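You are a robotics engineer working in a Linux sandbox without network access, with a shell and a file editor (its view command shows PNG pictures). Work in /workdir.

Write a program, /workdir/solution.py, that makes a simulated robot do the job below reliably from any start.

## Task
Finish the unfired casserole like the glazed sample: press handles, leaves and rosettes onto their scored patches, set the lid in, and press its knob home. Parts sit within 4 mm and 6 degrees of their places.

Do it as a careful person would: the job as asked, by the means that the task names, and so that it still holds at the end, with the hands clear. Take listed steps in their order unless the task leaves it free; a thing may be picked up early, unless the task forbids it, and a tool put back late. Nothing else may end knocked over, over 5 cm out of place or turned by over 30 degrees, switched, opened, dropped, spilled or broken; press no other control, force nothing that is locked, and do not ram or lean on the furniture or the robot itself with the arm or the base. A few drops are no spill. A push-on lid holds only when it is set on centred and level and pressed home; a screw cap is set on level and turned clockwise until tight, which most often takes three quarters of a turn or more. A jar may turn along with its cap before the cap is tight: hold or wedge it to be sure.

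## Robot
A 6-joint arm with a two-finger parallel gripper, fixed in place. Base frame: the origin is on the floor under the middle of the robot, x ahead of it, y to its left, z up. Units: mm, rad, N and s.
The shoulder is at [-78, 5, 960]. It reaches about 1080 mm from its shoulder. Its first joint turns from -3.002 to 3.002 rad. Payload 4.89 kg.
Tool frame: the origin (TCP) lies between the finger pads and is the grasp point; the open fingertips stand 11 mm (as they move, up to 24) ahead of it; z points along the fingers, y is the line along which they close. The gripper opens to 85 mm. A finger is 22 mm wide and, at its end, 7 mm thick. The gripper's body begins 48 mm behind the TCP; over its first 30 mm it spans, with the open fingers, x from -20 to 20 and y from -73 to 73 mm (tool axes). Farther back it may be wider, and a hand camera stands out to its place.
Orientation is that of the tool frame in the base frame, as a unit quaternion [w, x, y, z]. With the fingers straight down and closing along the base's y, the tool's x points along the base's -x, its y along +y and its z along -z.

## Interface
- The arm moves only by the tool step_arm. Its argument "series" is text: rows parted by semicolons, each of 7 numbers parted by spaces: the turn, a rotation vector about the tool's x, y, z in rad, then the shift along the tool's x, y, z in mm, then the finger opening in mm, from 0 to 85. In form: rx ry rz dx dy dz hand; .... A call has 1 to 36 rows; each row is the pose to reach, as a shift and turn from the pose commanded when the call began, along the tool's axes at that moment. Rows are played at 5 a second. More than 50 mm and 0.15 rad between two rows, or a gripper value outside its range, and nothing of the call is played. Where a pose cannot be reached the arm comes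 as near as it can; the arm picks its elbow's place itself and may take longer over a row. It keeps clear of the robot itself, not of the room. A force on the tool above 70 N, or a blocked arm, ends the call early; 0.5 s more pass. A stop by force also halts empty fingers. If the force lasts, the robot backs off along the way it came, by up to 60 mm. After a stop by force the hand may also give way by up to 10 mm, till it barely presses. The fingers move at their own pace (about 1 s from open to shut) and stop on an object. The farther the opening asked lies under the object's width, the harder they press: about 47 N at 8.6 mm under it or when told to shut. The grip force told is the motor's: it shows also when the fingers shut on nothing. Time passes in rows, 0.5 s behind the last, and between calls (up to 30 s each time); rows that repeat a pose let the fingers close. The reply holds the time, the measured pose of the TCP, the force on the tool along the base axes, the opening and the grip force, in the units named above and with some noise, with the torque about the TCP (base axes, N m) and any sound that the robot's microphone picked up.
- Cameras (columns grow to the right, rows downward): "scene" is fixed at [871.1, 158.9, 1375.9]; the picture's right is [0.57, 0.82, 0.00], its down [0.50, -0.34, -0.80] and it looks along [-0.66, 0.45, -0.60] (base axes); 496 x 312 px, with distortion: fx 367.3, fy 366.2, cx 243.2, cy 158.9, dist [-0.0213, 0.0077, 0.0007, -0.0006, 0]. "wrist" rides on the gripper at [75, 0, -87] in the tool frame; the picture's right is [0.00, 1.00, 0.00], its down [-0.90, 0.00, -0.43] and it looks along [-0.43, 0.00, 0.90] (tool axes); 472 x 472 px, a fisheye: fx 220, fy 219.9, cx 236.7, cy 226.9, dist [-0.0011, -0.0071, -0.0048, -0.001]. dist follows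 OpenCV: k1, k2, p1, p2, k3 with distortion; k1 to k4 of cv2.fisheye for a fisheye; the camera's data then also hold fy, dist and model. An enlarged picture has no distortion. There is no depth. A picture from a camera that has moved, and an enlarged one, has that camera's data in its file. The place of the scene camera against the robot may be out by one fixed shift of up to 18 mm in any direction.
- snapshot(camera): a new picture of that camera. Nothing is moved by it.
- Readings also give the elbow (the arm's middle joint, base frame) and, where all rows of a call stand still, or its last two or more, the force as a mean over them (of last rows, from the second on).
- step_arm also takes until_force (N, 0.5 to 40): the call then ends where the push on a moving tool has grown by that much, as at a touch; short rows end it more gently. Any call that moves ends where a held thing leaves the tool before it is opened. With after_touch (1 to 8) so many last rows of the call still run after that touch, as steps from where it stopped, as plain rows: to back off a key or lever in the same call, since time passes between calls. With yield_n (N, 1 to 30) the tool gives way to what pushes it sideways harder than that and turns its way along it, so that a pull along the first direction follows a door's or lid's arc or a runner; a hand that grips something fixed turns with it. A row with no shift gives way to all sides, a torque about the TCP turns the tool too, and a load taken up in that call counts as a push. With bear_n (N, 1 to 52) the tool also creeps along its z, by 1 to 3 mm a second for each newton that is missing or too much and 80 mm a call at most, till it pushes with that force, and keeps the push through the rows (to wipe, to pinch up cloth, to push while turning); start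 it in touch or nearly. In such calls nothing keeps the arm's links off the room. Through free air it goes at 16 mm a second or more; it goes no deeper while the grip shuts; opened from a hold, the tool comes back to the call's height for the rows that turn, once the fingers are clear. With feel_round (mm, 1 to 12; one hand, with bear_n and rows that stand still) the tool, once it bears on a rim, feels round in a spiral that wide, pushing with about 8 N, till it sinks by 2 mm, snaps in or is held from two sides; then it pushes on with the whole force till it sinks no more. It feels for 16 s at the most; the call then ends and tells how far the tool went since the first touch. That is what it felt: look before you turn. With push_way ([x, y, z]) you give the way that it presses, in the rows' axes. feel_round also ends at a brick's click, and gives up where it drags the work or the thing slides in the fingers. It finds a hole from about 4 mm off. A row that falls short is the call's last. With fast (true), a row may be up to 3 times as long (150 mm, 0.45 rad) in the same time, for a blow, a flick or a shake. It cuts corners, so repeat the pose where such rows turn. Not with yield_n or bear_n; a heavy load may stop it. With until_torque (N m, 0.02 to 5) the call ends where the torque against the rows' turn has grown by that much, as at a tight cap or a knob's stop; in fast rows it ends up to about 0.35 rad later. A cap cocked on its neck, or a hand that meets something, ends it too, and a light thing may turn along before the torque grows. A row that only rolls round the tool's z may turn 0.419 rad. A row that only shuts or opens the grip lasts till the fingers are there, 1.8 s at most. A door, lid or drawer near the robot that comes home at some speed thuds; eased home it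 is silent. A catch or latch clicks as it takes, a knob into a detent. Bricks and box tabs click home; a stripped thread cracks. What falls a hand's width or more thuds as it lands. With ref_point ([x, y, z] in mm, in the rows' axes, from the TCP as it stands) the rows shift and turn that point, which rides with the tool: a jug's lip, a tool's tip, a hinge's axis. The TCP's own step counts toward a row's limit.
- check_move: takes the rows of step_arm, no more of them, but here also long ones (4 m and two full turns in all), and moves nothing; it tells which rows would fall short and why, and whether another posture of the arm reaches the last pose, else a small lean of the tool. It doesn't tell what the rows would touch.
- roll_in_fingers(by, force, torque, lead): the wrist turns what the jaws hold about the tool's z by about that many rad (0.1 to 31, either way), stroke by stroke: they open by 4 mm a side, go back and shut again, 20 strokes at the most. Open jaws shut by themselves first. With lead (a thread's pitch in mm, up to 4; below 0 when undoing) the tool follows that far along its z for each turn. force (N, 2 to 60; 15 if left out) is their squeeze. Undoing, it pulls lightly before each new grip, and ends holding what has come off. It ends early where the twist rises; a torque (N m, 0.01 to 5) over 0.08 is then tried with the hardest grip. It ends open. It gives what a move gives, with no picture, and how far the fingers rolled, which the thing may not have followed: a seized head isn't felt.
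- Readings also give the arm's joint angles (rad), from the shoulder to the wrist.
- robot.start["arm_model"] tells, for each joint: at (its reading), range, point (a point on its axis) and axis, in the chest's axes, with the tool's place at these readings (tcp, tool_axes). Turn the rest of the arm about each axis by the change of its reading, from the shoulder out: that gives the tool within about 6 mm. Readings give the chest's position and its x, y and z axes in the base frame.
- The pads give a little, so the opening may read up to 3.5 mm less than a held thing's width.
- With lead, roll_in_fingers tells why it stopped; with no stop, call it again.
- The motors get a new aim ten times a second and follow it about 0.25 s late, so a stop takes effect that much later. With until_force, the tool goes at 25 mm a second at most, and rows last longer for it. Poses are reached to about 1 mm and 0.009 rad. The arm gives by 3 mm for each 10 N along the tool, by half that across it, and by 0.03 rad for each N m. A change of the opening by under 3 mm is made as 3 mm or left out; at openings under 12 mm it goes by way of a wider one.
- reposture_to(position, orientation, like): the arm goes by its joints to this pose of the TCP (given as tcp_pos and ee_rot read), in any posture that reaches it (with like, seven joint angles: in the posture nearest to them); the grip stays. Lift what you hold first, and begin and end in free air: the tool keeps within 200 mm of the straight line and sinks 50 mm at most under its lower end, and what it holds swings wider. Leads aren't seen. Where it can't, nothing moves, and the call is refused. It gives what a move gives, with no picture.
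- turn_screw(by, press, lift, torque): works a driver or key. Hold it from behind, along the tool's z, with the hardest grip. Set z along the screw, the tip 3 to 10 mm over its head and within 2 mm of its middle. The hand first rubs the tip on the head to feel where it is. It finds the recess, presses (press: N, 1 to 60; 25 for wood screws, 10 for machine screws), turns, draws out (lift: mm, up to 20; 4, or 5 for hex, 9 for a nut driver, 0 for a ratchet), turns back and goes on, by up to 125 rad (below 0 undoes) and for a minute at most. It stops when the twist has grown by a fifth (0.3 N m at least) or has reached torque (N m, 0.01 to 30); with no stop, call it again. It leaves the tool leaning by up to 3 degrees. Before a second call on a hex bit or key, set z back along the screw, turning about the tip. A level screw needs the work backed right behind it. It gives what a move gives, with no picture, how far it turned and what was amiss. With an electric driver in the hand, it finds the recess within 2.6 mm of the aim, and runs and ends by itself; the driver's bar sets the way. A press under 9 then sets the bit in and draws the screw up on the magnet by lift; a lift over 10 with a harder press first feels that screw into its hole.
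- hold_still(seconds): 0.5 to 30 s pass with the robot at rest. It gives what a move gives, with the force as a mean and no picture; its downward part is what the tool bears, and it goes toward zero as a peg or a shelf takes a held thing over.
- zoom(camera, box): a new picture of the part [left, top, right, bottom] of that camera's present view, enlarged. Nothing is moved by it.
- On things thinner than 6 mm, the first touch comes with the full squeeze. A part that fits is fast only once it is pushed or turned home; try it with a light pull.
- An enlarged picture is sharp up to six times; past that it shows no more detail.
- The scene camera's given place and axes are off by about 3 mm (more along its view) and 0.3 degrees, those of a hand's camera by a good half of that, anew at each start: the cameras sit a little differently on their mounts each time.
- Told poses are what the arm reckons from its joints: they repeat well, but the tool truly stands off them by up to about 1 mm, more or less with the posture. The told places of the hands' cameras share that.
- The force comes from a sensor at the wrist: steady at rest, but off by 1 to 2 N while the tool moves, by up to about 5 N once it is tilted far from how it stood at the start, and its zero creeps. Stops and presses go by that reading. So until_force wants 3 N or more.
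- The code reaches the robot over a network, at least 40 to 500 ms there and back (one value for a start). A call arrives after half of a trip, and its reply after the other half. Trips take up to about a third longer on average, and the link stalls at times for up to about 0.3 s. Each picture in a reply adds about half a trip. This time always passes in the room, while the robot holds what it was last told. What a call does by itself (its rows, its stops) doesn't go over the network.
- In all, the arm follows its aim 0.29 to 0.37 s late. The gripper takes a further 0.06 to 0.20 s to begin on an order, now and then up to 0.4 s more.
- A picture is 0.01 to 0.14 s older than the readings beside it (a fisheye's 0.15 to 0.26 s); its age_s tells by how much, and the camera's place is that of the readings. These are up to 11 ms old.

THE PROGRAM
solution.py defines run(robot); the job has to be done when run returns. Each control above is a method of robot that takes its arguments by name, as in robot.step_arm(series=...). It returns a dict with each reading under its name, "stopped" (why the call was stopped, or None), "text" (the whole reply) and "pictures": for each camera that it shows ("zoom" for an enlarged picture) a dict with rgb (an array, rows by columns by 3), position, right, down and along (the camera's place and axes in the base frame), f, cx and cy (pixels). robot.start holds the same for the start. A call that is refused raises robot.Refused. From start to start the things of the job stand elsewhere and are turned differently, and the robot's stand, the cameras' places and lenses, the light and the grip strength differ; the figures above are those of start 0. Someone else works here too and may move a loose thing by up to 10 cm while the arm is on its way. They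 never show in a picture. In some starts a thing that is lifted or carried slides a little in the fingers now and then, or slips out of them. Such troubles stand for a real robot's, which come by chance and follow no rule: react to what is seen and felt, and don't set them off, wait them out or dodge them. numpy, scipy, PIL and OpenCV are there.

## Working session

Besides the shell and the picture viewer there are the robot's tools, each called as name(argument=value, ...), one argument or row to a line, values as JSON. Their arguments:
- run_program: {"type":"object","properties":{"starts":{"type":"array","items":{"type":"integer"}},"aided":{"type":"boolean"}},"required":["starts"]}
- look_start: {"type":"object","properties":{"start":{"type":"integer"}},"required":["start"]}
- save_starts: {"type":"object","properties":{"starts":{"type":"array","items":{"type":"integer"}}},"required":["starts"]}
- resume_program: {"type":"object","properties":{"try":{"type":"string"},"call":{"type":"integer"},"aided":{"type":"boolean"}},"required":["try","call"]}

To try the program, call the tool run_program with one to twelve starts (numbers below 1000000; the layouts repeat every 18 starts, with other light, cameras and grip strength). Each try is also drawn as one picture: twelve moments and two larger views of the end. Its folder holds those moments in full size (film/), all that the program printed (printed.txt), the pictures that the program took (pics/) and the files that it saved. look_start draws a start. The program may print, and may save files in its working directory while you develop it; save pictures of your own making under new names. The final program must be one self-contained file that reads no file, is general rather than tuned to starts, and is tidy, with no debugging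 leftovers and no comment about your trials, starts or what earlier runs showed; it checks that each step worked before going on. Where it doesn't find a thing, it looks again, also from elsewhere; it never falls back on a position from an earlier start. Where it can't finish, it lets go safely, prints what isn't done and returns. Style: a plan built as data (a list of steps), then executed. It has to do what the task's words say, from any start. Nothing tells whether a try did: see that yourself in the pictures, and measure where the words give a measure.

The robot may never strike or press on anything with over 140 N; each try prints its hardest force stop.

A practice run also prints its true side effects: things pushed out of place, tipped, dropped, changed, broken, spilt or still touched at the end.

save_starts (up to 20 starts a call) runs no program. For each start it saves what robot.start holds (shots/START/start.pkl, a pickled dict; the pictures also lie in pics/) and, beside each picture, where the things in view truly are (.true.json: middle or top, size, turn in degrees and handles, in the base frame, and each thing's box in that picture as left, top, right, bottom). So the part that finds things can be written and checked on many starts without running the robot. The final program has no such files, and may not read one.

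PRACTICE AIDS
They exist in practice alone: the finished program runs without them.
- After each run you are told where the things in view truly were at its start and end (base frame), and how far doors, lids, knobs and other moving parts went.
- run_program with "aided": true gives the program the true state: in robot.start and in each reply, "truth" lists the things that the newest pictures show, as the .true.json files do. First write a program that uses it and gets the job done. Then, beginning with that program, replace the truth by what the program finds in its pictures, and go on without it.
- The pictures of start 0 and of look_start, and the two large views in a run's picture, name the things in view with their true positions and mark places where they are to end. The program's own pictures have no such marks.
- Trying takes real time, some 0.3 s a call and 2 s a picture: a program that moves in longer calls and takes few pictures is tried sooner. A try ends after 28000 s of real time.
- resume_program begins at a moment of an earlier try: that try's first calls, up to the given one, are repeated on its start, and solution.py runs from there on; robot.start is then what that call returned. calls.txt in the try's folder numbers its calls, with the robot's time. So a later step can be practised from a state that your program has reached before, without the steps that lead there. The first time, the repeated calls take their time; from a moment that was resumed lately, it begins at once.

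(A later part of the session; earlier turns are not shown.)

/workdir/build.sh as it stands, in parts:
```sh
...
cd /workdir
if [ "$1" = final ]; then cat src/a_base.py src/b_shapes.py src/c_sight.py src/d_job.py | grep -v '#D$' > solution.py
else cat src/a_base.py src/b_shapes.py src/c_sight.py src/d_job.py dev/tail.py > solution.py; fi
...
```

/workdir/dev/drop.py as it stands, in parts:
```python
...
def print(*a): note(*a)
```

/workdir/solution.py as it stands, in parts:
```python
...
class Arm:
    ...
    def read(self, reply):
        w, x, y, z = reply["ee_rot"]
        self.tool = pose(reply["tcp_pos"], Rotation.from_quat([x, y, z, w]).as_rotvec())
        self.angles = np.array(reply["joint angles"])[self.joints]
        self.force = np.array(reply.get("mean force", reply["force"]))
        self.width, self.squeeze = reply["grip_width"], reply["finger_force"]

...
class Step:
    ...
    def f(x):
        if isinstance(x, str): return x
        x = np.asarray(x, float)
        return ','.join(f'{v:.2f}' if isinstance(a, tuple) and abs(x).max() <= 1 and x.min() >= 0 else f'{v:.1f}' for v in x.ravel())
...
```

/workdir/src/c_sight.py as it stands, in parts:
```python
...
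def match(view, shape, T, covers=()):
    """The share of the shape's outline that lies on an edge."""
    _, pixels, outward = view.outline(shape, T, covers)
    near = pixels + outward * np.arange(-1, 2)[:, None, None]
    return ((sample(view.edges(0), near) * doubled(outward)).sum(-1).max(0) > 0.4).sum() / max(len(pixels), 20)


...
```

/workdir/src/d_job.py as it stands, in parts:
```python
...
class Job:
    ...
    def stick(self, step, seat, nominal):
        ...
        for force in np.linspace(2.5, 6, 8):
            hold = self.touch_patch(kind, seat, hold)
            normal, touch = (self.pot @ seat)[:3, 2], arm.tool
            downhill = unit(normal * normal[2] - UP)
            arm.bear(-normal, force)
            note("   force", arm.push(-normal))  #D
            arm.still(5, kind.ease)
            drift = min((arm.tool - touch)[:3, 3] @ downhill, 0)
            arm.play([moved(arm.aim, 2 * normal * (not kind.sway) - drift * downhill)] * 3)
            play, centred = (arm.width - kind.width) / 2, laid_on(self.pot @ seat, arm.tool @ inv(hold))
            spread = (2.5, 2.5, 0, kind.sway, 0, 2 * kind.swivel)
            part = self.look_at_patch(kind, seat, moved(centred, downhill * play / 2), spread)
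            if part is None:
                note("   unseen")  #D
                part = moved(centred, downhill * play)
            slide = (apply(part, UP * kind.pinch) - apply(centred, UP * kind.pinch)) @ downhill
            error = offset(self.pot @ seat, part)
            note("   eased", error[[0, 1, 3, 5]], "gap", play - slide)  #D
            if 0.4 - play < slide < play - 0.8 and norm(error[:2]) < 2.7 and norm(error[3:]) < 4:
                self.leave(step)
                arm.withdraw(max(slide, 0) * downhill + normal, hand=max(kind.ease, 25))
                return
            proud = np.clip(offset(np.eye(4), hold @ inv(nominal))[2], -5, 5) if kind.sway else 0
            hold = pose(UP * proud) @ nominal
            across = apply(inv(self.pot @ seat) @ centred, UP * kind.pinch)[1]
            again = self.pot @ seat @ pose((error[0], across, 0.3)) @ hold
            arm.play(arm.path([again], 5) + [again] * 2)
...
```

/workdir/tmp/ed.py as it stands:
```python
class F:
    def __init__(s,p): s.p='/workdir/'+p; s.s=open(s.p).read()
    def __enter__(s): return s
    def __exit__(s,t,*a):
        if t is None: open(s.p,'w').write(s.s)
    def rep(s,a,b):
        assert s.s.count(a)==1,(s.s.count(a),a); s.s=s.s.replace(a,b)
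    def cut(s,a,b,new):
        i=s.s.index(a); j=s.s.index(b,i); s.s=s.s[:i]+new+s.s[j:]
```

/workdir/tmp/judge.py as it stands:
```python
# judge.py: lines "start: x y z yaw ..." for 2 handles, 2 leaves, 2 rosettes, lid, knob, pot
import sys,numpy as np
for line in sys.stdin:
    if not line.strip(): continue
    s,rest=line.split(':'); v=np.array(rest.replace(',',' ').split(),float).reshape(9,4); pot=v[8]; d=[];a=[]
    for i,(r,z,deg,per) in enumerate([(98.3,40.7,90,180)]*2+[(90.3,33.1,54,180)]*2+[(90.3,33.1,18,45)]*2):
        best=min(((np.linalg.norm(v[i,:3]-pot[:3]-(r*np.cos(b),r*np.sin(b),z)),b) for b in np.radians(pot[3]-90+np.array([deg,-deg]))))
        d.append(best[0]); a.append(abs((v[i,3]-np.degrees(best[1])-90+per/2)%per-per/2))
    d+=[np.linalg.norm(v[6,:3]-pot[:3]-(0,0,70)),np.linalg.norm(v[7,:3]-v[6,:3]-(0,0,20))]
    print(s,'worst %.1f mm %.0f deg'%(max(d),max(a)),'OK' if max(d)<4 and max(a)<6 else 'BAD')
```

```bash
cd /workdir && python tmp/judge.py <<'E'
66: 277 637 844 45 417 500 844 45 258 583 836 -99 360 480 836 9 305 488 835 62 267 526 836 27 347 568 873 0 347 568 893 0 347 569 803 -45
67: 173 743 843 45 312 604 843 45 257 584 836 -170 152 687 836 -99 161 631 835 28 199 592 835 63 242 673 873 0 242 673 893 0 241 673 803 -45
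68: 382 537 844 45 245 675 844 44 327 516 836 -169 223 619 836 81 232 563 835 28 271 524 835 62 312 603 873 0 312 603 893 0 313 605 803 -45
69: 316 744 844 45 455 606 843 46 398 585 836 -170 296 688 837 82 343 594 835 63 304 633 835 28 383 674 873 0 383 674 893 0 384 674 803 -45
70: 311 606 844 45 172 745 843 45 152 688 836 -99 257 586 836 -171 161 633 836 27 202 593 836 63 242 676 873 0 242 676 893 0 241 675 803 -45
71: 418 571 843 45 279 710 843 45 362 551 836 -171 258 652 836 81 307 559 835 64 267 599 836 27 348 641 873 0 348 641 893 0 348 640 803 -45
72: 453 608 843 46 313 746 843 45 293 690 836 -99 396 587 836 9 340 595 835 63 302 634 835 28 382 674 873 0 382 674 893 0 382 676 803 -45
73: 205 782 844 45 344 645 843 45 289 625 836 -171 185 726 836 -99 234 633 836 64 194 672 836 28 274 713 873 0 274 713 893 0 274 714 803 -45
74: 453 536 843 45 315 675 844 45 398 517 836 -171 293 617 835 82 342 524 836 -118 302 564 835 28 383 606 873 0 383 606 893 0 384 605 803 -45
75: 383 535 844 45 244 674 843 45 223 617 836 -99 327 515 836 9 232 562 835 27 271 523 836 63 313 604 873 0 313 604 893 0 313 604 803 -45
76: 310 675 844 45 450 537 843 46 291 617 836 -99 395 518 837 10 340 526 836 -117 300 564 836 28 381 605 873 0 381 605 893 0 380 606 803 -44
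77: 417 572 843 45 277 710 844 45 257 655 836 -99 361 552 836 9 266 599 835 27 305 560 835 62 347 641 873 0 347 641 893 0 347 641 803 -45
E
python tmp/ros.py 093 rosette | head -9; python tmp/gap.py 093 | grep -v "^  "; grep -h -A12 "slipped out" runs/093_start7[35]/notes.txt; grep -c thud runs/093_*/notes.txt | tr '\n' ' '
```

```text
66 worst 2.1 mm 1 deg OK
67 worst 1.9 mm 1 deg OK
68 worst 2.2 mm 2 deg OK
69 worst 2.2 mm 1 deg OK
70 worst 2.5 mm 0 deg OK
71 worst 2.3 mm 1 deg OK
72 worst 2.2 mm 1 deg OK
73 worst 2.1 mm 1 deg OK
74 worst 3.0 mm 1 deg OK
75 worst 1.6 mm 0 deg OK
76 worst 1.6 mm 1 deg OK
77 worst 1.6 mm 1 deg OK
uphill proud gap w tool_dh tool_n part_dh
4 [-1.5  0.1  1.8 27.6  0.2  0.5  0.2] max tool_dh 0.4
4 [-1.2 -0.2  0.9 27.6 -0.3  0.5  0.6] max tool_dh 0.2
4 [-1.   0.1  1.4 27.6 -0.5  1.1 -0. ] max tool_dh -0.3
3 [-0.9  0.3  1.5 27.6 -0.2  1.   0.1] max tool_dh -0.2
3 [-0.6  0.5  1.4 27.7 -0.1  0.9  0.2] max tool_dh -0.0
3 [-0.5  0.3  0.9 27.6 -0.1  1.1  0.8] max tool_dh -0.0
3 [-0.4  0.7  2.  27.6 -0.   0.8 -0.1] max tool_dh 0.3
3 [ 0.3  0.9  1.8 27.6  0.   1.   0.1] max tool_dh 0.1
handle 31 first tries 24 gap<0.8 7 tool shift [-0.2 -0.   0.5  1.   1.5]
leaf 28 first tries 24 gap<0.8 4 tool shift [-0.7 -0.6 -0.3  0.3  0.7]
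rosette 27 first tries 24 gap<0.8 3 tool shift [-0.9 -0.5 -0.1  0.2  0.4]
---
handle [(2, '6/6'), (3, '5/8'), (3.5, '5/7'), (4, '1/1'), (4.5, '1/3'), (5, '3/3'), (5.5, '3/3')]
leaf [(2, '4/4'), (3, '5/6'), (3.5, '4/4'), (4, '6/8'), (4.5, '4/5'), (5, '1/1'), (5.5, '0/0')]
rosette [(2, '3/3'), (3, '5/6'), (3.5, '2/2'), (4, '6/8'), (4.5, '1/1'), (5, '4/4'), (5.5, '3/3')]
set the lid in: it slipped out of the fingers #104 c254
   check -0.9,1.4,0.0,0.0 0.55,1.00 #106 c262
   check 2.0,-1.7,0.0,0.0 0.82,1.00 #108 c265
   found lid 156.6,974.2,740.0 0.00 #110 c268
lid at 156.7,975.0,740.0 lean 25.0 15.7 39.9 #112 c273
   in hand -1.0,-0.2,-0.1,-0.0,0.0 #113 c275
   touch 0.0,-0.4,0.1 #114 c280
   check 0.28,0.10,0.00,0.00 0.93,0.97 #116 c285
   found knob 91.1,803.4,740.0 0.00 #118 c288
knob at 91.6,803.6,740.0 lean 0.00 37.4 38.9 #120 c293
   in hand 0.6,0.4,-0.3,0.0,0.2 #121 c295
   lid 0.19,0.05 #123 c297
   touch -0.6,-0.5,2.1 #123 c301
--
set the lid in: it slipped out of the fingers #89 c213
   check 1.9,-0.4,0.0,0.0 0.72,1.00 #91 c221
   check 2.3,-2.0,0.0,0.0 0.85,1.00 #93 c224
   found lid 179.6,784.1,740.0 0.00 #95 c227
lid at 179.6,784.0,740.0 lean 0.00 15.6 36.8 #97 c232
   in hand 0.0,-0.3,-2.6,0.0,0.1 #98 c234
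   touch 0.2,-0.3,0.2 #99 c239
   check -0.6,-0.2,0.0,0.0 0.94,0.99 #101 c244
   found knob 241.3,462.4,740.0 0.00 #103 c247
knob at 241.6,462.6,740.0 lean 0.00 37.2 36.0 #105 c252
   in hand -1.0,-0.2,0.1,0.0,1.0 #106 c254
   lid 0.00,0.00 #108 c256
   touch -0.0,0.0,1.4 #108 c260
runs/093_start66/notes.txt:0 runs/093_start67/notes.txt:0 runs/093_start68/notes.txt:0 runs/093_start69/notes.txt:0 runs/093_start70/notes.txt:0 runs/093_start71/notes.txt:0 runs/093_start72/notes.txt:0 runs/093_start73/notes.txt:0 runs/093_start74/notes.txt:0 runs/093_start75/notes.txt:0 runs/093_start76/notes.txt:0 runs/093_start77/notes.txt:0 
```

View /workdir/runs/093_start73/film.png

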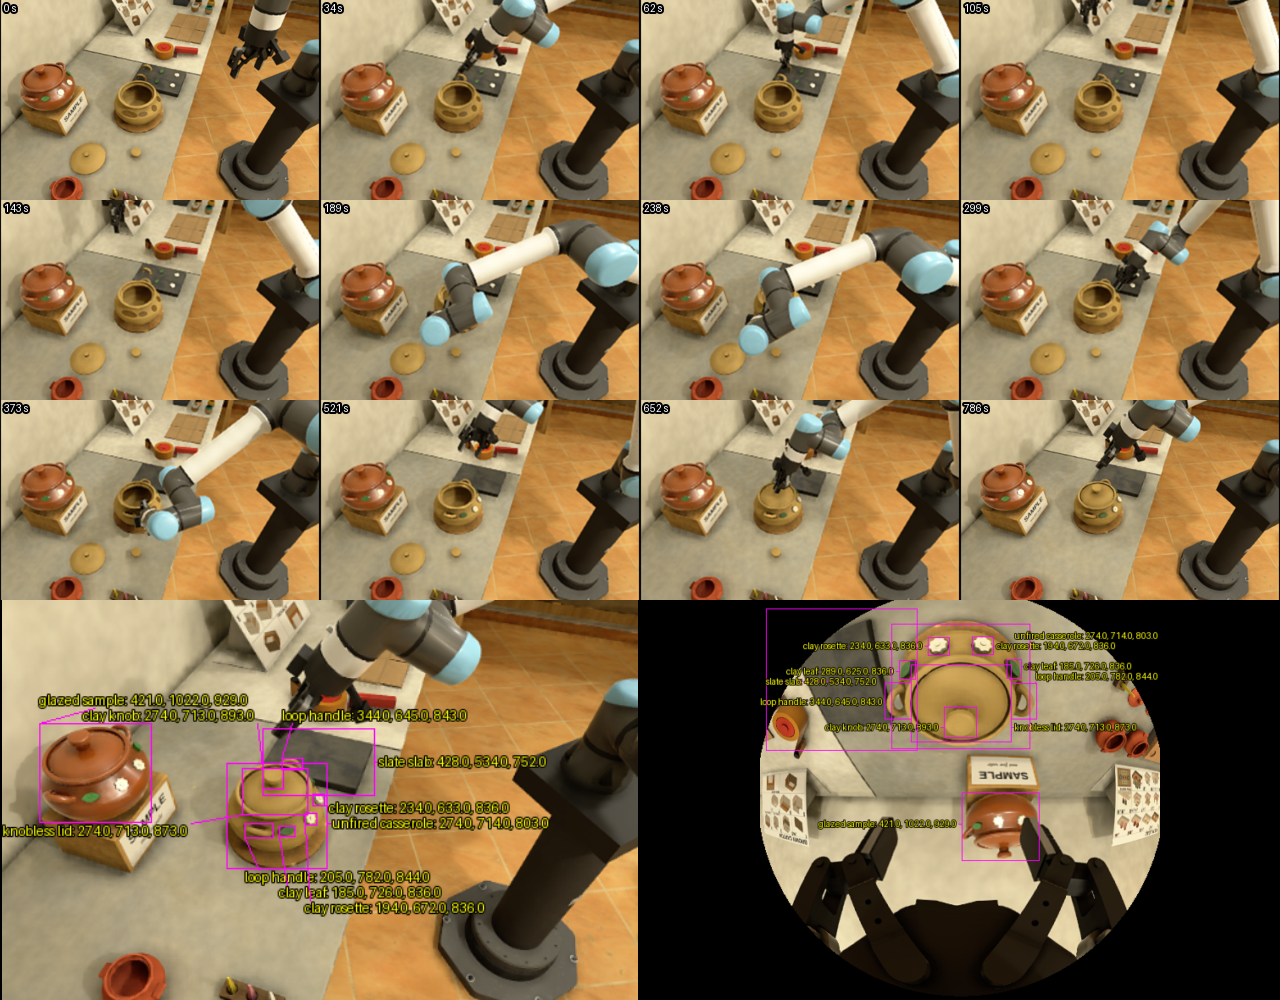

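```bash
cd /workdir && python - <<'E'
import glob,re,numpy as np
for k in ('handle','leaf','rosette'):
    G=[]
    for d in sorted(glob.glob('runs/093_*')):
        kind=None
        for l in open(d+'/notes.txt'):
            m=re.match(r'(handle|leaf|rosette) at',l)
            if m: kind=m[1]
            if 'eased' in l and kind==k: G.append(float(l.split('gap')[1].split()[0]))
    print(k,len(G),np.sort(G).round(1).tolist())
for r in ('087','093'):
    A=[]
    for d in sorted(glob.glob(f'runs/{r}_*')):
        c=[l for l in open(d+'/notes.txt') if 'check' in l][-8:]
        A.append([[float(v) for v in l.split()[1].split(',')] for l in c])
    A=np.array(A); np.set_printoptions(precision=1,suppress=True,linewidth=200)
    print(r,'mean y',A[:,:,1].mean(0),'max dist',np.hypot(A[...,0],A[...,1]).max(0),'max ang',np.hypot(A[...,2],A[...,3]).max(0))
E
python tmp/gap.py 093 | grep "^  "; tail -9 runs/093_start74/notes.txt
```

```text
handle 31 [-0.6, -0.4, -0.3, -0.3, -0.0, 0.1, 0.7, 1.4, 1.4, 1.5, 1.6, 1.8, 1.8, 1.8, 1.9, 2.0, 2.0, 2.0, 2.0, 2.0, 2.1, 2.1, 2.1, 2.2, 2.2, 2.2, 2.4, 2.4, 2.8, 2.9, 3.0]
leaf 28 [-0.3, 0.0, 0.3, 0.3, 1.4, 1.6, 1.6, 1.7, 1.7, 1.7, 1.7, 1.8, 1.8, 1.9, 2.1, 2.1, 2.2, 2.2, 2.3, 2.4, 2.6, 2.6, 2.6, 2.6, 2.7, 2.9, 3.1, 3.3]
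rosette 27 [-0.2, -0.2, 0.1, 1.1, 1.3, 1.3, 1.3, 1.4, 1.4, 1.4, 1.5, 1.5, 1.6, 1.6, 1.6, 1.6, 1.7, 1.7, 1.7, 1.8, 1.8, 1.9, 1.9, 1.9, 2.0, 2.3, 2.4]
087 mean y [-0.5 -0.7  0.1 -0.1  0.2 -0.2 -0.1 -0.1] max dist [1.9 1.4 1.4 2.7 1.2 2.7 1.5 1.7] max ang [2.7 3.  1.1 1.6 0.8 0.7 0.  0. ]
093 mean y [-0.3 -0.7  0.4 -0.3 -0.6 -0.8 -0.2 -0.1] max dist [1.8 1.4 1.4 2.6 1.9 1.7 1.6 1.9] max ang [2.6 3.7 2.2 1.  1.1 0.6 0.  0. ]
   093_start73 1 F,gap,w0,w1,tool_dh,tool_n,part_dh,pot_dh [ 3.  -0.  11.2 15.   0.8  0.8  2.7  0.6]
   093_start73 2 F,gap,w0,w1,tool_dh,tool_n,part_dh,pot_dh [ 3.7 -0.4 11.2 15.   0.9  0.7  3.2  0.9]
   093_start76 1 F,gap,w0,w1,tool_dh,tool_n,part_dh,pot_dh [ 3.  -0.3 10.9 14.8  0.2  0.2  2.3  0.1]
   093_start76 2 F,gap,w0,w1,tool_dh,tool_n,part_dh,pot_dh [ 3.4  0.7 11.2 16.   1.5 -0.   3.2  0.5]
   093_start76 3 F,gap,w0,w1,tool_dh,tool_n,part_dh,pot_dh [ 4.7 -0.6 11.2 16.   0.6 -0.2  3.6 -0.1]
   093_start77 1 F,gap,w0,w1,tool_dh,tool_n,part_dh,pot_dh [ 4.8 -0.3 10.8 14.9  0.3  0.7  2.4  0.6]
   093_start77 2 F,gap,w0,w1,tool_dh,tool_n,part_dh,pot_dh [ 3.6  0.1 10.8 15.1  0.5  0.5  2.4  0.2]
   093_start66 1 F,gap,w0,w1,tool_dh,tool_n,part_dh,pot_dh [ 3.2 -0.3 16.8 22.   0.7  0.8  3.5  0.2]
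   093_start67 1 F,gap,w0,w1,tool_dh,tool_n,part_dh,pot_dh [ 4.4  0.  16.8 22.  -0.5  0.9  2.1  0.1]
   093_start68 1 F,gap,w0,w1,tool_dh,tool_n,part_dh,pot_dh [ 4.8  0.3 16.7 22.   0.1  0.1  2.4 -0.1]
   093_start69 1 F,gap,w0,w1,tool_dh,tool_n,part_dh,pot_dh [ 4.2  0.3 16.8 22.1  0.1  0.1  2.4 -0. ]
   093_start66 1 F,gap,w0,w1,tool_dh,tool_n,part_dh,pot_dh [ 4.4 -0.2 23.6 27.6 -0.   1.1  2.1 -0.2]
   093_start68 1 F,gap,w0,w1,tool_dh,tool_n,part_dh,pot_dh [ 4.3  0.1 23.9 27.6 -0.5  0.8  1.2 -0.2]
   093_start71 1 F,gap,w0,w1,tool_dh,tool_n,part_dh,pot_dh [ 3.8  1.1 23.9 27.6 -0.6  1.   0.1  0. ]
   093_start76 1 F,gap,w0,w1,tool_dh,tool_n,part_dh,pot_dh [ 3.  -0.2 24.1 27.7 -0.9  0.8  1.1 -0. ]
   check -0.7,-0.1,-2.1,1.1 0.72,1.00 #102 c251
   check -0.6,-0.9,-2.1,-0.9 0.76,1.00 #104 c255
   check 0.2,0.8,-0.0,-0.9 0.97,1.00 #106 c259
   check 2.3,-1.2,-0.0,1.0 0.98,1.00 #108 c262
   check -1.2,-0.6,-0.0,-0.8 0.89,0.86 #110 c265
   check -0.3,-1.5,-0.0,0.1 0.89,1.00 #112 c268
   check -0.3,-1.6,0.0,0.0 0.94,0.99 #114 c271
   check -0.6,-1.2,0.0,0.0 0.79,1.00 #116 c274
The casserole is finished. #116 c275
```

```bash
cd /workdir && cat > tmp/e2.py <<'E'
from ed import F
with F('src/d_job.py') as f:
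    f.rep("2 * normal * (not kind.sway) - drift * downhill)","2 * normal * (not kind.sway) + (kind.low / 2 - drift) * downhill)")
E
cd tmp && python e2.py && cd .. && ./build.sh dev && python - <<'E'
s=open('/workdir/solution.py').read()
a="if 0.4 - play < slide < play - 0.8 and"
assert s.count(a)==1
open('/workdir/solution.py','w').write(s.replace(a,"if (force > 2.6 or self.begun.count(step) > 1) and 0.4 - play < slide < play - 0.8 and"))
E
```

```text
1491 solution.py
```

run_program(
  starts=[100,101,102,103],
  aided=true,
)

```text
start 100: the program ran to its end; ended at 727 s after 369 calls; force stops 0; side effects: none; picture: runs/094_start100/film.png
truly, at the start (base frame, mm): loop handle middle [555.0, 568.0, 780.0], turned 41.0 degrees; loop handle middle [607.0, 508.0, 780.0], turned 41.0 degrees; clay leaf middle [494.0, 516.0, 769.0], turned -49.0 degrees; clay leaf middle [546.0, 455.0, 769.0], turned -49.0 degrees; clay rosette middle [434.0, 464.0, 769.0], turned -49.0 degrees; clay rosette middle [486.0, 403.0, 769.0], turned -49.0 degrees; knobless lid middle [301.0, 934.0, 757.0], turned 103.0 degrees; clay knob middle [143.0, 748.0, 754.0], turned -154.0 degrees; white witness cone middle [33.0, 839.0, 774.0], turned -45.0 degrees; pink witness cone middle [58.0, 864.0, 774.0], turned -45.0 degrees; unfired casserole middle [385.0, 675.0, 803.0], turned -45.0 degrees; dark cone rack middle [57.0, 863.0, 748.0], turned 45.0 degrees; yellow witness cone middle [84.0, 890.0, 774.0], turned -45.0 degrees; three-point stilt middle [-44.0, 911.0, 746.0], turned -45.0 degrees
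truly, at the end (base frame, mm): loop handle middle [448.0, 607.0, 843.0], turned 46.0 degrees; loop handle middle [309.0, 744.0, 844.0], turned 45.0 degrees; clay leaf middle [288.0, 688.0, 836.0], turned -99.0 degrees; clay leaf middle [392.0, 586.0, 836.0], turned -170.0 degrees; clay rosette middle [337.0, 594.0, 835.0], turned 64.0 degrees; clay rosette middle [297.0, 633.0, 836.0], turned 27.0 degrees; knobless lid middle [377.0, 674.0, 873.0], turned 89.0 degrees; clay knob middle [377.0, 674.0, 893.0], turned -168.0 degrees; unfired casserole middle [377.0, 675.0, 803.0], turned -45.0 degrees; slate slab middle [520.0, 486.0, 752.0], turned -49.0 degrees; glazed sample middle [527.0, 986.0, 929.0], turned -45.0 degrees
truly, parts that move: brown carton left top flap turns from 90 (shut) to 0 (open) degrees: 0 at the start, 0 to 0 on the way, 0 at the end; brown carton left wall turns from 90 (shut) to 0 (open) degrees: 2 at the start, 2 to 2 on the way, 2 at the end; brown carton front top flap turns from 90 (shut) to 0 (open) degrees: 0 at the start, 0 to 0 on the way, 0 at the end; brown carton left bottom flap turns from 90 (shut) to 0 (open) degrees: 0 at the start, 0 to 0 on the way, 0 at the end
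The casserole is finished. #146 c369

start 101: the program ran to its end; ended at 889 s after 442 calls; force stops 0; side effects: none; picture: runs/094_start101/film.png
truly, at the start (base frame, mm): loop handle middle [449.0, 622.0, 780.0], turned 45.0 degrees; loop handle middle [507.0, 566.0, 780.0], turned 45.0 degrees; clay leaf middle [393.0, 565.0, 769.0], turned -45.0 degrees; clay leaf middle [450.0, 509.0, 769.0], turned -45.0 degrees; clay rosette middle [337.0, 508.0, 769.0], turned -45.0 degrees; clay rosette middle [394.0, 452.0, 769.0], turned -45.0 degrees; knobless lid middle [66.0, 824.0, 757.0], turned -137.0 degrees; clay knob middle [231.0, 955.0, 754.0], turned -113.0 degrees; red tape gun middle [598.0, 377.0, 769.0], turned 55.0 degrees; slate slab middle [422.0, 537.0, 752.0], turned -45.0 degrees; brown carton left bottom flap middle [684.0, 140.0, 748.0], turned to 0.0 degrees (shut 90.0, open 0.0); brown carton left wall middle [739.0, 195.0, 748.0], turned to 2.0 degrees (shut 90.0, open 0.0); brown carton front bottom flap middle [699.0, 119.0, 742.0], turned to 0.0 degrees (shut 90.0, open 0.0)
truly, at the end (base frame, mm): loop handle middle [200.0, 780.0, 844.0], turned 46.0 degrees; loop handle middle [343.0, 646.0, 844.0], turned 46.0 degrees; clay leaf middle [181.0, 724.0, 836.0], turned -98.0 degrees; clay leaf middle [287.0, 623.0, 836.0], turned -170.0 degrees; clay rosette middle [231.0, 630.0, 836.0], turned 64.0 degrees; clay rosette middle [191.0, 669.0, 835.0], turned 29.0 degrees; knobless lid middle [272.0, 711.0, 873.0], turned -151.0 degrees; clay knob middle [272.0, 711.0, 893.0], turned -127.0 degrees; unfired casserole middle [271.0, 712.0, 803.0], turned -44.0 degrees; slate slab middle [422.0,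 537.0, 752.0], turned -45.0 degrees; glazed sample middle [421.0, 1022.0, 929.0], turned -45.0 degrees
truly, parts that move: brown carton left bottom flap turns from 90 (shut) to 0 (open) degrees: 0 at the start, 0 to 0 on the way, 0 at the end; brown carton left wall turns from 90 (shut) to 0 (open) degrees: 2 at the start, 2 to 2 on the way, 2 at the end; brown carton front bottom flap turns from 90 (shut) to 0 (open) degrees: 0 at the start, 0 to 0 on the way, 0 at the end; brown carton left top flap turns from 90 (shut) to 0 (open) degrees: 0 at the start, 0 to 0 on the way, 0 at the end
set the lid in: it slipped out of the fingers #133 c353
The casserole is finished. #170 c442

start 102: the program ran to its end; ended at 1379 s after 652 calls; force stops 0; side effects: none; picture: runs/094_start102/film.png
truly, at the start (base frame, mm): loop handle middle [497.0, 464.0, 780.0], turned 44.0 degrees; loop handle middle [552.0, 407.0, 780.0], turned 44.0 degrees; clay leaf middle [439.0, 409.0, 769.0], turned -46.0 degrees; clay leaf middle [495.0, 351.0, 769.0], turned -46.0 degrees; clay rosette middle [382.0, 353.0, 769.0], turned -46.0 degrees; clay rosette middle [437.0, 296.0, 769.0], turned -46.0 degrees; knobless lid middle [277.0, 818.0, 757.0], turned 151.0 degrees; clay knob middle [201.0, 676.0, 754.0], turned -179.0 degrees; red tape gun middle [668.0, 235.0, 769.0], turned 55.0 degrees; brown carton left bottom flap middle [755.0, -2.0, 748.0], turned to 0.0 degrees (shut 90.0, open 0.0); brown carton front bottom flap middle [770.0, -22.0, 742.0], turned to 0.0 degrees (shut 90.0, open 0.0); brown carton left wall middle [810.0, 53.0, 748.0], turned to 2.0 degrees (shut 90.0, open 0.0); brown carton middle [827.0, 35.0, 742.0], turned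 -45.0 degrees; brown carton left top flap middle [864.0, 108.0, 748.0], turned to 0.0 degrees (shut 90.0, open 0.0); slate slab middle [467.0, 380.0, 752.0], turned -46.0 degrees
truly, at the end (base frame, mm): loop handle middle [276.0, 641.0, 844.0], turned -135.0 degrees; loop handle middle [414.0, 502.0, 844.0], turned 45.0 degrees; clay leaf middle [256.0, 584.0, 836.0], turned -99.0 degrees; clay leaf middle [358.0, 482.0, 836.0], turned 9.0 degrees; clay rosette middle [265.0, 530.0, 836.0], turned 28.0 degrees; clay rosette middle [305.0, 490.0, 836.0], turned 63.0 degrees; knobless lid middle [344.0, 570.0, 873.0], turned 137.0 degrees; clay knob middle [344.0, 570.0, 893.0], turned 170.0 degrees; unfired casserole middle [345.0, 571.0, 803.0], turned -45.0 degrees; slate slab middle [467.0, 380.0, 752.0], turned -46.0 degrees; glazed sample middle [491.0, 880.0, 929.0], turned -45.0 degrees
truly, parts that move: brown carton left bottom flap turns from 90 (shut) to 0 (open) degrees: 0 at the start, 0 to 0 on the way, 0 at the end; brown carton front bottom flap turns from 90 (shut) to 0 (open) degrees: 0 at the start, 0 to 0 on the way, 0 at the end; brown carton left wall turns from 90 (shut) to 0 (open) degrees: 2 at the start, 2 to 2 on the way, 2 at the end; brown carton left top flap turns from 90 (shut) to 0 (open) degrees: 0 at the start, 0 to 0 on the way, 0 at the end; brown carton front top flap turns from 90 (shut) to 0 (open) degrees: 0 at the start, 0 to 0 on the way, 0 at the end
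press on the second handle: the handle is not on its seat #101 c255
press on the second handle: the fingers met something beside the handle #115 c278
press on the second handle: it slipped out of the fingers #161 c383
The casserole is finished. #282 c652

start 103: the program ran to its end; ended at 704 s after 357 calls; force stops 0; side effects: none; picture: runs/094_start103/film.png
truly, at the start (base frame, mm): loop handle middle [444.0, 605.0, 780.0], turned 45.0 degrees; loop handle middle [500.0, 548.0, 780.0], turned 45.0 degrees; clay leaf middle [387.0, 548.0, 769.0], turned -45.0 degrees; clay leaf middle [444.0, 491.0, 769.0], turned -45.0 degrees; clay rosette middle [331.0, 491.0, 769.0], turned -45.0 degrees; clay rosette middle [387.0, 435.0, 769.0], turned -45.0 degrees; knobless lid middle [164.0, 916.0, 757.0], turned 65.0 degrees; clay knob middle [57.0, 639.0, 754.0], turned -125.0 degrees; red tape gun middle [562.0, 342.0, 769.0], turned 55.0 degrees; slate slab middle [416.0, 520.0, 752.0], turned -45.0 degrees; unfired casserole middle [244.0, 675.0, 803.0], turned -45.0 degrees
truly, at the end (base frame, mm): loop handle middle [308.0, 605.0, 843.0], turned 45.0 degrees; loop handle middle [170.0, 744.0, 844.0], turned 44.0 degrees; clay leaf middle [149.0, 690.0, 836.0], turned -99.0 degrees; clay leaf middle [251.0, 585.0, 836.0], turned -171.0 degrees; clay rosette middle [158.0, 634.0, 836.0], turned 27.0 degrees; clay rosette middle [196.0, 594.0, 835.0], turned 63.0 degrees; knobless lid middle [238.0, 674.0, 873.0], turned 45.0 degrees; clay knob middle [238.0, 674.0, 893.0], turned -141.0 degrees; unfired casserole middle [238.0, 675.0, 803.0], turned -46.0 degrees; slate slab middle [416.0, 520.0, 752.0], turned -45.0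 degrees; glazed sample middle [385.0, 986.0, 929.0], turned -45.0 degrees
truly, parts that move: brown carton left top flap turns from 90 (shut) to 0 (open) degrees: 0 at the start, 0 to 0 on the way, 0 at the end; brown carton left wall turns from 90 (shut) to 0 (open) degrees: 2 at the start, 2 to 2 on the way, 2 at the end; brown carton left bottom flap turns from 90 (shut) to 0 (open) degrees: 0 at the start, 0 to 0 on the way, 0 at the end; brown carton front top flap turns from 90 (shut) to 0 (open) degrees: 0 at the start, 0 to 0 on the way, 0 at the end; brown carton front bottom flap turns from 90 (shut) to 0 (open) degrees: 0 at the start, 0 to 0 on the way, 0 at the end
The casserole is finished. #142 c357
```

```bash
cd /workdir && sed -n 4,125p runs/094_start102/notes.txt | grep -v "found\|force" | cut -c1-110
```

```text
pot 349.9,569.8 -135.1 mount -1.4,-1.8,2.0 0.94,0.89,0.96 #5 c11
handle at 552.7,407.1,765.0 lean 0.00 10.8 19.7 #9 c19
   touch 1.4,-0.0,-0.2,-0.5 proud 0.29 #12 c27
   eased 1.4,-0.1,-0.3,-0.5 gap 1.9 #14 c32
   touch 0.7,-0.4,-0.3,-0.2 proud 0.22 #16 c40
   eased 0.8,-0.4,-0.3,-0.6 gap 2.0 #18 c44
   check -0.0,-0.1,-1.9,0.7 0.72,1.00 #20 c50
handle at 497.3,464.7,765.0 lean 0.00 11.2 18.4 #24 c58
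   touch 0.4,0.3,-0.2,-0.6 proud 0.21 #27 c67
   eased 0.5,0.3,-0.2,-0.7 gap 1.6 #29 c71
   touch 0.5,0.9,-0.1,0.0 proud 1.3 #31 c79
   eased -0.2,0.8,-0.1,-0.3 gap 2.1 #33 c83
   check -0.4,-0.2,-2.4,-1.2 0.78,1.00 #35 c89
leaf at 495.1,350.7,765.0 lean 0.00 16.9 17.5 #39 c97
   touch 0.3,0.1,0.1,-0.4 proud -0.4 #42 c105
   eased -0.6,0.1,0.1,-0.2 gap 2.6 #44 c109
   touch 0.3,0.1,-0.4,0.1 proud 0.60 #46 c117
   eased 0.4,-0.0,-0.4,-0.9 gap 2.1 #48 c121
   check -0.9,0.2,0.0,-0.9 0.97,1.00 #50 c127
leaf at 438.6,410.0,765.0 lean 0.00 16.9 17.7 #54 c135
   touch -1.6,0.1,0.1,-0.3 proud 0.88 #57 c144
   eased -1.3,0.3,0.0,-0.1 gap 2.8 #59 c149
   touch 0.47,0.27,0.02,0.05 proud 0.60 #61 c157
   eased 0.74,0.16,0.02,0.05 gap 2.4 #63 c161
   check 1.0,-0.1,0.0,0.5 0.98,1.00 #65 c167
rosette at 437.7,296.1,765.0 lean 0.00 24.1 18.7 #69 c175
      heard: thud #70 c182
   touch -0.8,1.1,0.1,0.1 proud 0.21 #72 c184
   eased -0.9,1.2,0.1,-0.3 gap 2.4 #74 c188
   touch 0.4,0.6,0.2,-0.1 proud 0.97 #76 c196
   eased 0.48,0.61,0.20,0.05 gap 2.4 #78 c200
   check 0.7,-0.3,0.0,-0.2 0.86,0.86 #80 c207
rosette at 382.0,353.7,765.0 lean 0.00 24.1 18.0 #84 c215
   touch -0.1,0.6,-0.2,0.6 proud 0.91 #87 c223
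   eased -0.8,-1.1,-0.0,-0.0 gap -0.0 #89 c227
   touch -0.2,1.4,-0.3,0.3 proud 1.8 #91 c235
   eased -0.2,1.3,-0.3,0.6 gap 1.9 #93 c239
   check 0.5,0.4,-0.0,0.5 0.87,1.00 #95 c245
   check -0.3,-0.3,-2.1,0.6 0.76,1.00 #97 c248
   check 4.4,2.9,1.5,-1.5 0.34,0.82 #99 c252
   check 6.8,-3.3,0.7,21.2 0.11,0.34 #101 c255
press on the second handle: the handle is not on its seat #101 c255
   locate handle 237.2,680.6,746.3 97.5 0.84 0.93,0.71,0.88 #114 c272
   regrasp 120.0 112.1 lean 15.0 -44.0 w 57.5 tip 38.5 room 2.9 #115 c274
press on the second handle: the fingers met something beside the handle #115 c278
   check 4.4,2.7,0.7,-1.1 0.30,0.83 #117 c284
   check 5.7,0.3,-1.8,11.1 0.13,0.37 #119 c287
   locate handle 237.1,680.4,746.3 97.6 0.86 0.93,0.75,0.90 #132 c304
   regrasp 119.0 148.0 lean 30.5 54.1 w 15.4 tip 59.9 room 1.8 #133 c306
   width 12.2 17.3 #133 c312
   locate handle 472.7,388.0,771.5 96.5 0.97 0.95,0.99,0.96 #146 c339
   regrasp 200.0 84.9 lean 60.1 -44.0 w 15.4 tip 10.4 room 1.7 #147 c341
   width 12.2 17.1 #147 c347
   locate handle 384.6,379.2,771.5 96.0 0.96 0.98,0.96,0.96 #160 c376
   regrasp 186.0 103.4 lean 60.1 -44.0 w 15.4 tip 10.2 room 2.2 #161 c379
press on the second handle: it slipped out of the fingers #161 c383
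   check 1.8,1.8,-0.1,-3.9 0.34,0.80 #163 c391
   check 8.4,-0.2,6.1,19.2 0.16,0.38 #165 c394
   locate handle 386.9,381.3,771.6 95.4 0.96 0.98,0.93,0.96 #178 c412
   regrasp 181.0 109.1 lean 0.00 60.0 w 57.5 tip 35.4 room 5.8 #179 c415
   width 58.3 18.3 #179 c420
   locate handle 479.6,393.2,771.9 95.8 0.97 0.97,0.97,0.96 #192 c447
   regrasp 187.0 109.3 lean 0.00 60.0 w 57.5 tip 35.8 room 5.9 #193 c449
   width 58.3 17.3 #193 c453
   locate handle 373.1,368.1,771.7 97.2 0.96 0.98,0.96,0.94 #206 c480
   regrasp 206.0 45.9 lean -44.0 53.2 w 57.5 tip 0.00 room 3.7 #207 c483
   width 58.0 17.6 #207 c487
   locate handle 474.0,383.6,779.9 0.35 0.94 0.85,0.98,1.00 #220 c515
handle at 474.8,382.4,765.2 lean 0.00 11.2 18.3 #222 c521
   touch -0.1,0.8,0.0,-0.2 proud 0.31 #225 c530
   eased -0.2,0.8,-0.0,-0.1 gap 2.0 #227 c535
   check -0.4,-0.1,-2.6,-0.9 0.76,1.00 #229 c541
   check -0.8,0.3,-0.0,-0.7 0.98,1.00 #231 c545
   check 1.1,0.1,0.0,0.3 0.99,1.00 #233 c548
   check 0.7,-0.1,0.0,-0.2 0.91,0.87 #235 c551
   check 0.15,0.38,0.00,0.47 0.87,1.00 #237 c554
   check 0.1,-0.1,-1.6,0.8 0.75,1.00 #239 c557
   check -0.4,0.0,-2.3,-0.7 0.77,1.00 #241 c561
   check -0.9,0.4,-0.0,-0.7 0.98,1.00 #243 c565
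   check 0.7,-0.1,-0.0,0.1 0.99,1.00 #245 c568
   check 0.7,-0.2,0.0,0.1 0.87,0.85 #247 c571
   check 0.4,0.4,-0.0,0.7 0.90,1.00 #249 c574
lid at 277.5,818.8,740.0 lean 0.00 15.8 38.8 #253 c583
   in hand -0.6,0.3,-0.2,-0.0,0.4 #254 c585
   touch -0.5,0.3,0.0 #255 c590
   check -0.8,-0.3,0.0,0.0 0.96,1.00 #257 c595
knob at 189.4,680.9,740.0 lean 0.00 37.4 38.6 #261 c604
   in hand -0.8,0.2,-0.5,-0.0,0.6 #262 c606
   lid 0.3,-0.3 #264 c608
   touch -0.2,0.3,1.4 #264 c612
      heard: snap #264 c619
   snap 31.6 #264 c619
   check 0.2,0.1,0.0,-0.0 0.93,1.00 #266 c625
   check 0.2,0.2,-1.0,0.4 0.76,1.00 #268 c628
   check -0.2,-0.3,-2.6,-1.0 0.77,1.00 #270 c632
   check -1.0,0.1,0.0,-0.5 1.00,1.00 #272 c636
   check 0.73,0.05,0.00,0.24 1.00,1.00 #274 c639
   check 1.0,-0.3,-0.0,0.2 0.89,0.87 #276 c642
   check 0.49,0.34,0.00,0.47 0.88,1.00 #278 c645
   check 0.1,-0.1,0.0,0.0 0.94,0.99 #280 c648
   check 0.26,0.25,0.00,0.00 0.90,1.00 #282 c651
```

```bash
cd /workdir && sed -n 176,190p runs/094_start102/calls.txt | cut -c1-220; cat x.sh dev/xlib2.py; grep -B3 -A2 thud runs/079_start4[26]/notes.txt | cut -c1-140 | head -40
```

```text
176 311.6 s step_arm
177 313.4 s step_arm
178 313.5 s zoom
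179 314.6 s step_arm
180 315.9 s step_arm
181 320.0 s step_arm
182 321.3 s step_arm
183 321.3 s zoom
184 321.5 s zoom
185 323.9 s step_arm
186 325.1 s step_arm
187 325.2 s zoom
188 325.4 s zoom
189 326.7 s step_arm
190 328.8 s step_arm
#!/bin/bash
cd /workdir; cat src/a_base.py src/b_shapes.py src/c_sight.py src/d_job.py dev/tail.py dev/xlib2.py > solution.py; echo "$1" >> solution.py
python -c "import runpy; runpy.run_path(\"solution.py\"); print(\"ok\")"
def run(robot):
    """resume anywhere: lift the hand, survey anew, and go on with STEPS"""
    class R:
        def __getattr__(self, k):
            v = getattr(robot, k)
            if k == 'start':
                if not hasattr(R, 's'):
                    R.s = dict(robot.start); R.s['pictures'] = {c: robot.snapshot(camera=c)['pictures'][c] for c in ('scene', 'wrist')}
                return R.s
            if k == 'Refused': return v
            def call(**kw):
                CALLS[0] += 1; r = v(**kw)
                heard = [l for l in r['text'].split('\n') if 'heard' in l]
                if heard: note('     ', *heard)
                return r
            return call
    try: body(Job(R()))
    except Exception: print(traceback.format_exc()[-900:])
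    finally: dump()
def again(j, done, first, last=None, tries=4):
    j.bearings = rad(np.arange(210, 240))
    j.placed = {PLAN[i] for i in done}
    j.begun = list(j.placed) + [PLAN[first]]
    for step in PLAN[first:(last or first) + 1]:
        print(step.text, j.finish(step, tries))
def truth(j, word, near=None):
    t = j.robot.snapshot(camera="wrist")["truth"]
    return [(x["centre"], x["yaw"], x["tilt"]) for x in t if word in x["name"] and (near is None or norm(np.array(x["centre"]) - near) < 45)]
def poke(j):
    a = j.arm; (c, yaw, _), = truth(j, "casserole"); j.pot = pose((c[0], c[1], BENCH), UP * rad(yaw - 90))
    for step in PLAN[5:1:-1]:
        S = j.pot @ step.seat; n = S[:3, 2]; dh = unit(n * n[2] - UP); word = step.kind.name
        opts = [frame(S[:3, 3] + dh * (step.kind.width / 2 + 7 + 5) + n * (3.5 + fingertips(0)), -n, s * S[:3, 0]) for s in (1, -1)]
        T = next(T for T in opts if a.reaches(T, moved(T, 45 * n)))
        a.travel(moved(T, 45 * n), hand=0); before = truth(j, word, S[:3, 3]) + truth(j, "casserole"); a.move(T, step=5); a.still(4); rest = a.force
        seq = []
        for k in range(1, 12):
            a.play([moved(T, -k * dh)] * 3); a.still(4); F = (a.force - rest) @ dh; gone = (T - a.tool)[:3, 3] @ dh; hit = F > 3.5
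            seq.append("%.1f:%.1f" % (gone, F))
            if hit: break
        j.eye.zoom(S[:3, 3], 40); _print(*seq, truth(j, word, S[:3, 3]))
        a.move(T, step=2); a.move(moved(T, 45 * n), step=5); after = truth(j, word, S[:3, 3]) + truth(j, "casserole")
        _print(word, hit, "F %.1f gone %.1f" % (F, gone), [np.subtract(t[0][0], t[-1][0]).tolist() for t in (before, after)])
```

```bash
cd /workdir && ./x.sh 'def body(j):
    a = j.arm; a.hand = 21; a.still(4); rest = a.force; n = a.aim[:3, 2]; T = a.aim
    for k in [0, 4, 6, 6.5, 7, 7.5, 8, 8.5, 9, 9.5, 10, 10.5]:
        a.play([moved(T, k * n)] * 4)
        _print(k, (a.force - rest).round(1), truth(j, "handle"), truth(j, "casserole"))
'
```

```text
ok
```

resume_program(
  try="094_start102",
  call=180,
  aided=true,
)

```text
start 102: the program ran to its end; ended at 337 s after 39 calls; force stops 0; side effects: cas rosette1 is still touched; picture: runs/095_start102/film.png
truly, at the start (base frame, mm): loop handle middle [497.0, 464.0, 780.0], turned 44.0 degrees; loop handle middle [552.0, 407.0, 780.0], turned 44.0 degrees; clay leaf middle [439.0, 409.0, 769.0], turned -46.0 degrees; clay leaf middle [495.0, 351.0, 769.0], turned -46.0 degrees; clay rosette middle [382.0, 353.0, 769.0], turned -46.0 degrees; clay rosette middle [437.0, 296.0, 769.0], turned -46.0 degrees; knobless lid middle [277.0, 818.0, 757.0], turned 151.0 degrees; clay knob middle [201.0, 676.0, 754.0], turned -179.0 degrees; red tape gun middle [668.0, 235.0, 769.0], turned 55.0 degrees; brown carton left bottom flap middle [755.0, -2.0, 748.0], turned to 0.0 degrees (shut 90.0, open 0.0); brown carton front bottom flap middle [770.0, -22.0, 742.0], turned to 0.0 degrees (shut 90.0, open 0.0); brown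 carton left wall middle [810.0, 53.0, 748.0], turned to 2.0 degrees (shut 90.0, open 0.0); brown carton middle [827.0, 35.0, 742.0], turned -45.0 degrees; brown carton left top flap middle [864.0, 108.0, 748.0], turned to 0.0 degrees (shut 90.0, open 0.0); slate slab middle [467.0, 380.0, 752.0], turned -46.0 degrees
truly, at the end (base frame, mm): loop handle middle [260.0, 666.0, 747.0], turned 28.0 degrees; loop handle middle [416.0, 501.0, 844.0], turned 45.0 degrees; clay leaf middle [257.0, 583.0, 836.0], turned -99.0 degrees; clay leaf middle [360.0, 481.0, 836.0], turned 9.0 degrees; clay rosette middle [382.0, 353.0, 769.0], turned -46.0 degrees; clay rosette middle [306.0, 489.0, 836.0], turned 64.0 degrees; knobless lid middle [277.0, 818.0, 757.0], turned 151.0 degrees; clay knob middle [201.0, 676.0, 754.0], turned -179.0 degrees; unfired casserole middle [347.0, 570.0, 803.0], turned -45.0 degrees; slate slab middle [467.0, 380.0, 752.0], turned -46.0 degrees; yellow witness cone middle [48.0, 784.0, 774.0], turned -45.0 degrees; dark cone rack middle [21.0, 757.0, 748.0], turned 45.0 degrees; red tape gun middle [668.0, 235.0, 769.0], turned 55.0 degrees
truly, parts that move: brown carton left bottom flap turns from 90 (shut) to 0 (open) degrees: 0 at the start, 0 to 0 on the way, 0 at the end; brown carton front bottom flap turns from 90 (shut) to 0 (open) degrees: 0 at the start, 0 to 0 on the way, 0 at the end; brown carton left wall turns from 90 (shut) to 0 (open) degrees: 2 at the start, 2 to 2 on the way, 2 at the end; brown carton left top flap turns from 90 (shut) to 0 (open) degrees: 0 at the start, 0 to 0 on the way, 0 at the end
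0 [ 0. -0. -0.] [([278.0, 639.0, 844.0], 45.0, 46), ([417.0, 501.0, 844.0], 45.0, 46)] [([347.0, 570.0, 803.0], -45.0, 0)]
4 [ 0.1  0.2 -0.2] [([278.0, 639.0, 844.0], 45.0, 46), ([417.0, 501.0, 844.0], 45.0, 46)] [([347.0, 570.0, 803.0], -45.0, 0)]
6 [-0.2  0.4 -0.2] [([278.0, 639.0, 844.0], 45.0, 46), ([417.0, 501.0, 844.0], 45.0, 46)] [([347.0, 570.0, 803.0], -45.0, 0)]
6.5 [ 0.2  0.1 -0.4] [([278.0, 639.0, 844.0], 45.0, 46), ([417.0, 501.0, 844.0], 45.0, 46)] [([347.0, 570.0, 803.0], -45.0, 0)]
7 [ 0.5  0.4 -0.4] [([278.0, 639.0, 844.0], 45.0, 46), ([417.0, 501.0, 844.0], 45.0, 46)] [([347.0, 570.0, 803.0], -45.0, 0)]
7.5 [ 0.5  0.4 -0.4] [([278.0, 639.0, 844.0], 45.0, 46), ([417.0, 501.0, 844.0], 45.0, 46)] [([347.0, 570.0, 803.0], -45.0, 0)]
8 [-0.5 -1.3  0.7] [([278.0, 639.0, 844.0], 45.0, 46), ([416.0, 501.0, 844.0], 45.0, 46)] [([347.0, 570.0, 803.0], -45.0, 0)]
8.5 [-1.2 -3.1  0.5] [([278.0, 639.0, 844.0], 45.0, 46), ([416.0, 501.0, 844.0], 45.0, 46)] [([347.0, 569.0, 803.0], -45.0, 0)]
9 [-2.1 -5.2  2.3] [([278.0, 639.0, 844.0], 45.0, 46), ([416.0, 501.0, 844.0], 45.0, 46)] [([347.0, 570.0, 803.0], -45.0, 0)]
9.5 [-2.3 -4.9  2.2] [([278.0, 639.0, 844.0], 45.0, 46), ([416.0, 501.0, 844.0], 45.0, 46)] [([347.0, 570.0, 803.0], -45.0, 0)]
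10 [-3.9 -5.4  4.6] [([262.0, 664.0, 756.0], 36.0, 74), ([416.0, 501.0, 844.0], 45.0, 46)] [([347.0, 570.0, 803.0], -45.0, 0)]
10.5 [-3.2 -5.2  4.5] [([260.0, 666.0, 747.0], 28.0, 96), ([416.0, 501.0, 844.0], 45.0, 46)] [([347.0, 570.0, 803.0], -45.0, 0)]
```

```bash
cd /workdir && for d in 094_start102 079_start42 079_start46; do echo $d; awk '/leaf at/{exit} /touch|force|eased|check/' runs/$d/notes.txt | cut -c1-70 | paste -sd' ' | sed 's/  */ /g; s/ c[0-9]* /; /g'; grep "not on its seat" runs/$d/notes.txt; done; python - <<'E'
import glob,re,numpy as np
G=[]
for d in sorted(glob.glob('/workdir/runs/07[89]_*')+glob.glob('/workdir/runs/087_*')+glob.glob('/workdir/runs/09[34]_*')):
    kind=None
    for l in open(d+'/notes.txt'):
        m=re.match(r'(handle|leaf|rosette) at',l)
        if m: kind=m[1]
        if 'force' in l: f=float(l.split()[1])
        if 'proud' in l: p=float(l.split('proud')[1].split()[0]); y=float(l.split()[1].split(',')[1])
        if 'check' in l and kind=='handle': G.append((f,p,y)); kind=None
print(np.percentile(G,[0,10,25,50,75,90,100],axis=0).T.round(1),len(G))
E
```

```text
094_start102
 touch 1.4,-0.0,-0.2,-0.5 proud 0.29 #12; force 4.2 #12; eased 1.4,-0.1,-0.3,-0.5 gap 1.9 #14; touch 0.7,-0.4,-0.3,-0.2 proud 0.22 #16; force 3.3 #16; eased 0.8,-0.4,-0.3,-0.6 gap 2.0 #18; check -0.0,-0.1,-1.9,0.7 0.72,1.00 #20; touch 0.4,0.3,-0.2,-0.6 proud 0.21 #27; force 2.6 #27; eased 0.5,0.3,-0.2,-0.7 gap 1.6 #29; touch 0.5,0.9,-0.1,0.0 proud 1.3 #31; force 3.9 #31; eased -0.2,0.8,-0.1,-0.3 gap 2.1 #33; check -0.4,-0.2,-2.4,-1.2 0.78,1.00 #35 c89
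press on the second handle: the handle is not on its seat #101 c255
079_start42
 touch 1.3,-0.4,0.1,-0.2 proud -4.0 #12; force 3.8 #12; eased 1.3,-0.4,0.1,-0.2 gap 1.2 #14; check -0.5,-0.1,-2.0,0.6 0.73,1.00 #16; touch -0.9,-0.6,0.6,0.4 proud -4.5 #23; force 3.0 #23; eased -0.5,-0.6,0.0,0.3 gap 1.8 #25; check -0.7,-1.3,-2.5,-0.9 0.80,1.00 #27 c62
press on the second handle: the handle is not on its seat #85 c198
079_start46
 check -2.0,2.6,-0.0,4.2 0.31,0.81 #10; check 4.9,-15.5,1.6,4.8 0.16,0.03 #12; touch 2.6,0.5,-0.1,-0.8 proud -0.7 #19; touch -1.7,0.1,-0.2,1.5 proud -0.9 #21; touch 1.6,-0.1,-0.4,-0.7 proud -1.3 #23; force 4.0 #23; eased 2.4,0.3,0.2,-1.5 gap 1.7 #25; check -1.0,-0.5,-2.3,-0.2 0.72,1.00 #27; touch -1.9,1.4,0.1,-0.5 proud -2.7 #34; touch -0.5,0.1,-0.2,-0.3 proud -2.6 #36; force 5.4 #36; eased -0.5,-2.0,-0.5,0.1 gap -0.5 #38; touch -0.0,-2.3,-5.9,-0.2 proud -3.0 #40; touch -0.1,0.1,-0.6,-0.0 proud -2.8 #42; force 5.2 #42; eased -0.1,0.3,-0.2,-0.1 gap 2.4 #44; check 4.5,3.1,1.3,-1.7 0.36,0.83 #46; check 0.2,4.4,2.8,2.6 0.09,0.40 #48; check 1.9,1.2,-3.1,-3.4 0.34,0.81 #92; check 6.8,3.9,7.4,6.4 0.14,0.42 #94; check 4.2,1.8,-1.4,1.4 0.31,0.83 #141; check -0.4,3.5,3.8,5.6 0.10,0.39 #143; touch -0.9,0.6,0.0,-0.3 proud -1.4 #278; force 4.7 #278; eased -0.7,0.7,0.1,-0.5 gap 2.2 #280; check -1.1,-0.2,-2.3,-1.2 0.74,1.00 #282 c501
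press on the second handle: the handle is not on its seat #48 c123
[[ 2.5  3.   3.2  3.7  4.3  5.3  6.5]
 [-6.2 -2.2 -0.6 -0.2  0.3  0.8  3.5]
 [-1.  -0.6 -0.3 -0.1  0.3  0.6  1.5]] 103
```

```bash
cd /workdir && ./x.sh 'def body(j):
    a = j.arm; a.hand = 21; a.still(4); rest = a.force; n = a.aim[:3, 2]; T0 = a.aim
    for side in (9, -1.5, 1.5):
        T = T0 @ pose((side, 0, 0)); out = []
        for k in [0, 4, 7, 8, 8.5, 9, 9.5, 10, 10.5, 11]:
            a.play([moved(T, k * n)] * 4); F = (rest - a.force) @ n; z = min(h[0][2] for h in truth(j, "handle"))
            out.append("%.1f:%.1f" % (k, F))
            if z < 840 or F > 7: break
        _print(side, *out, z)
        if z < 840: break
        a.play([T] * 4)
'
```

```text
ok
```

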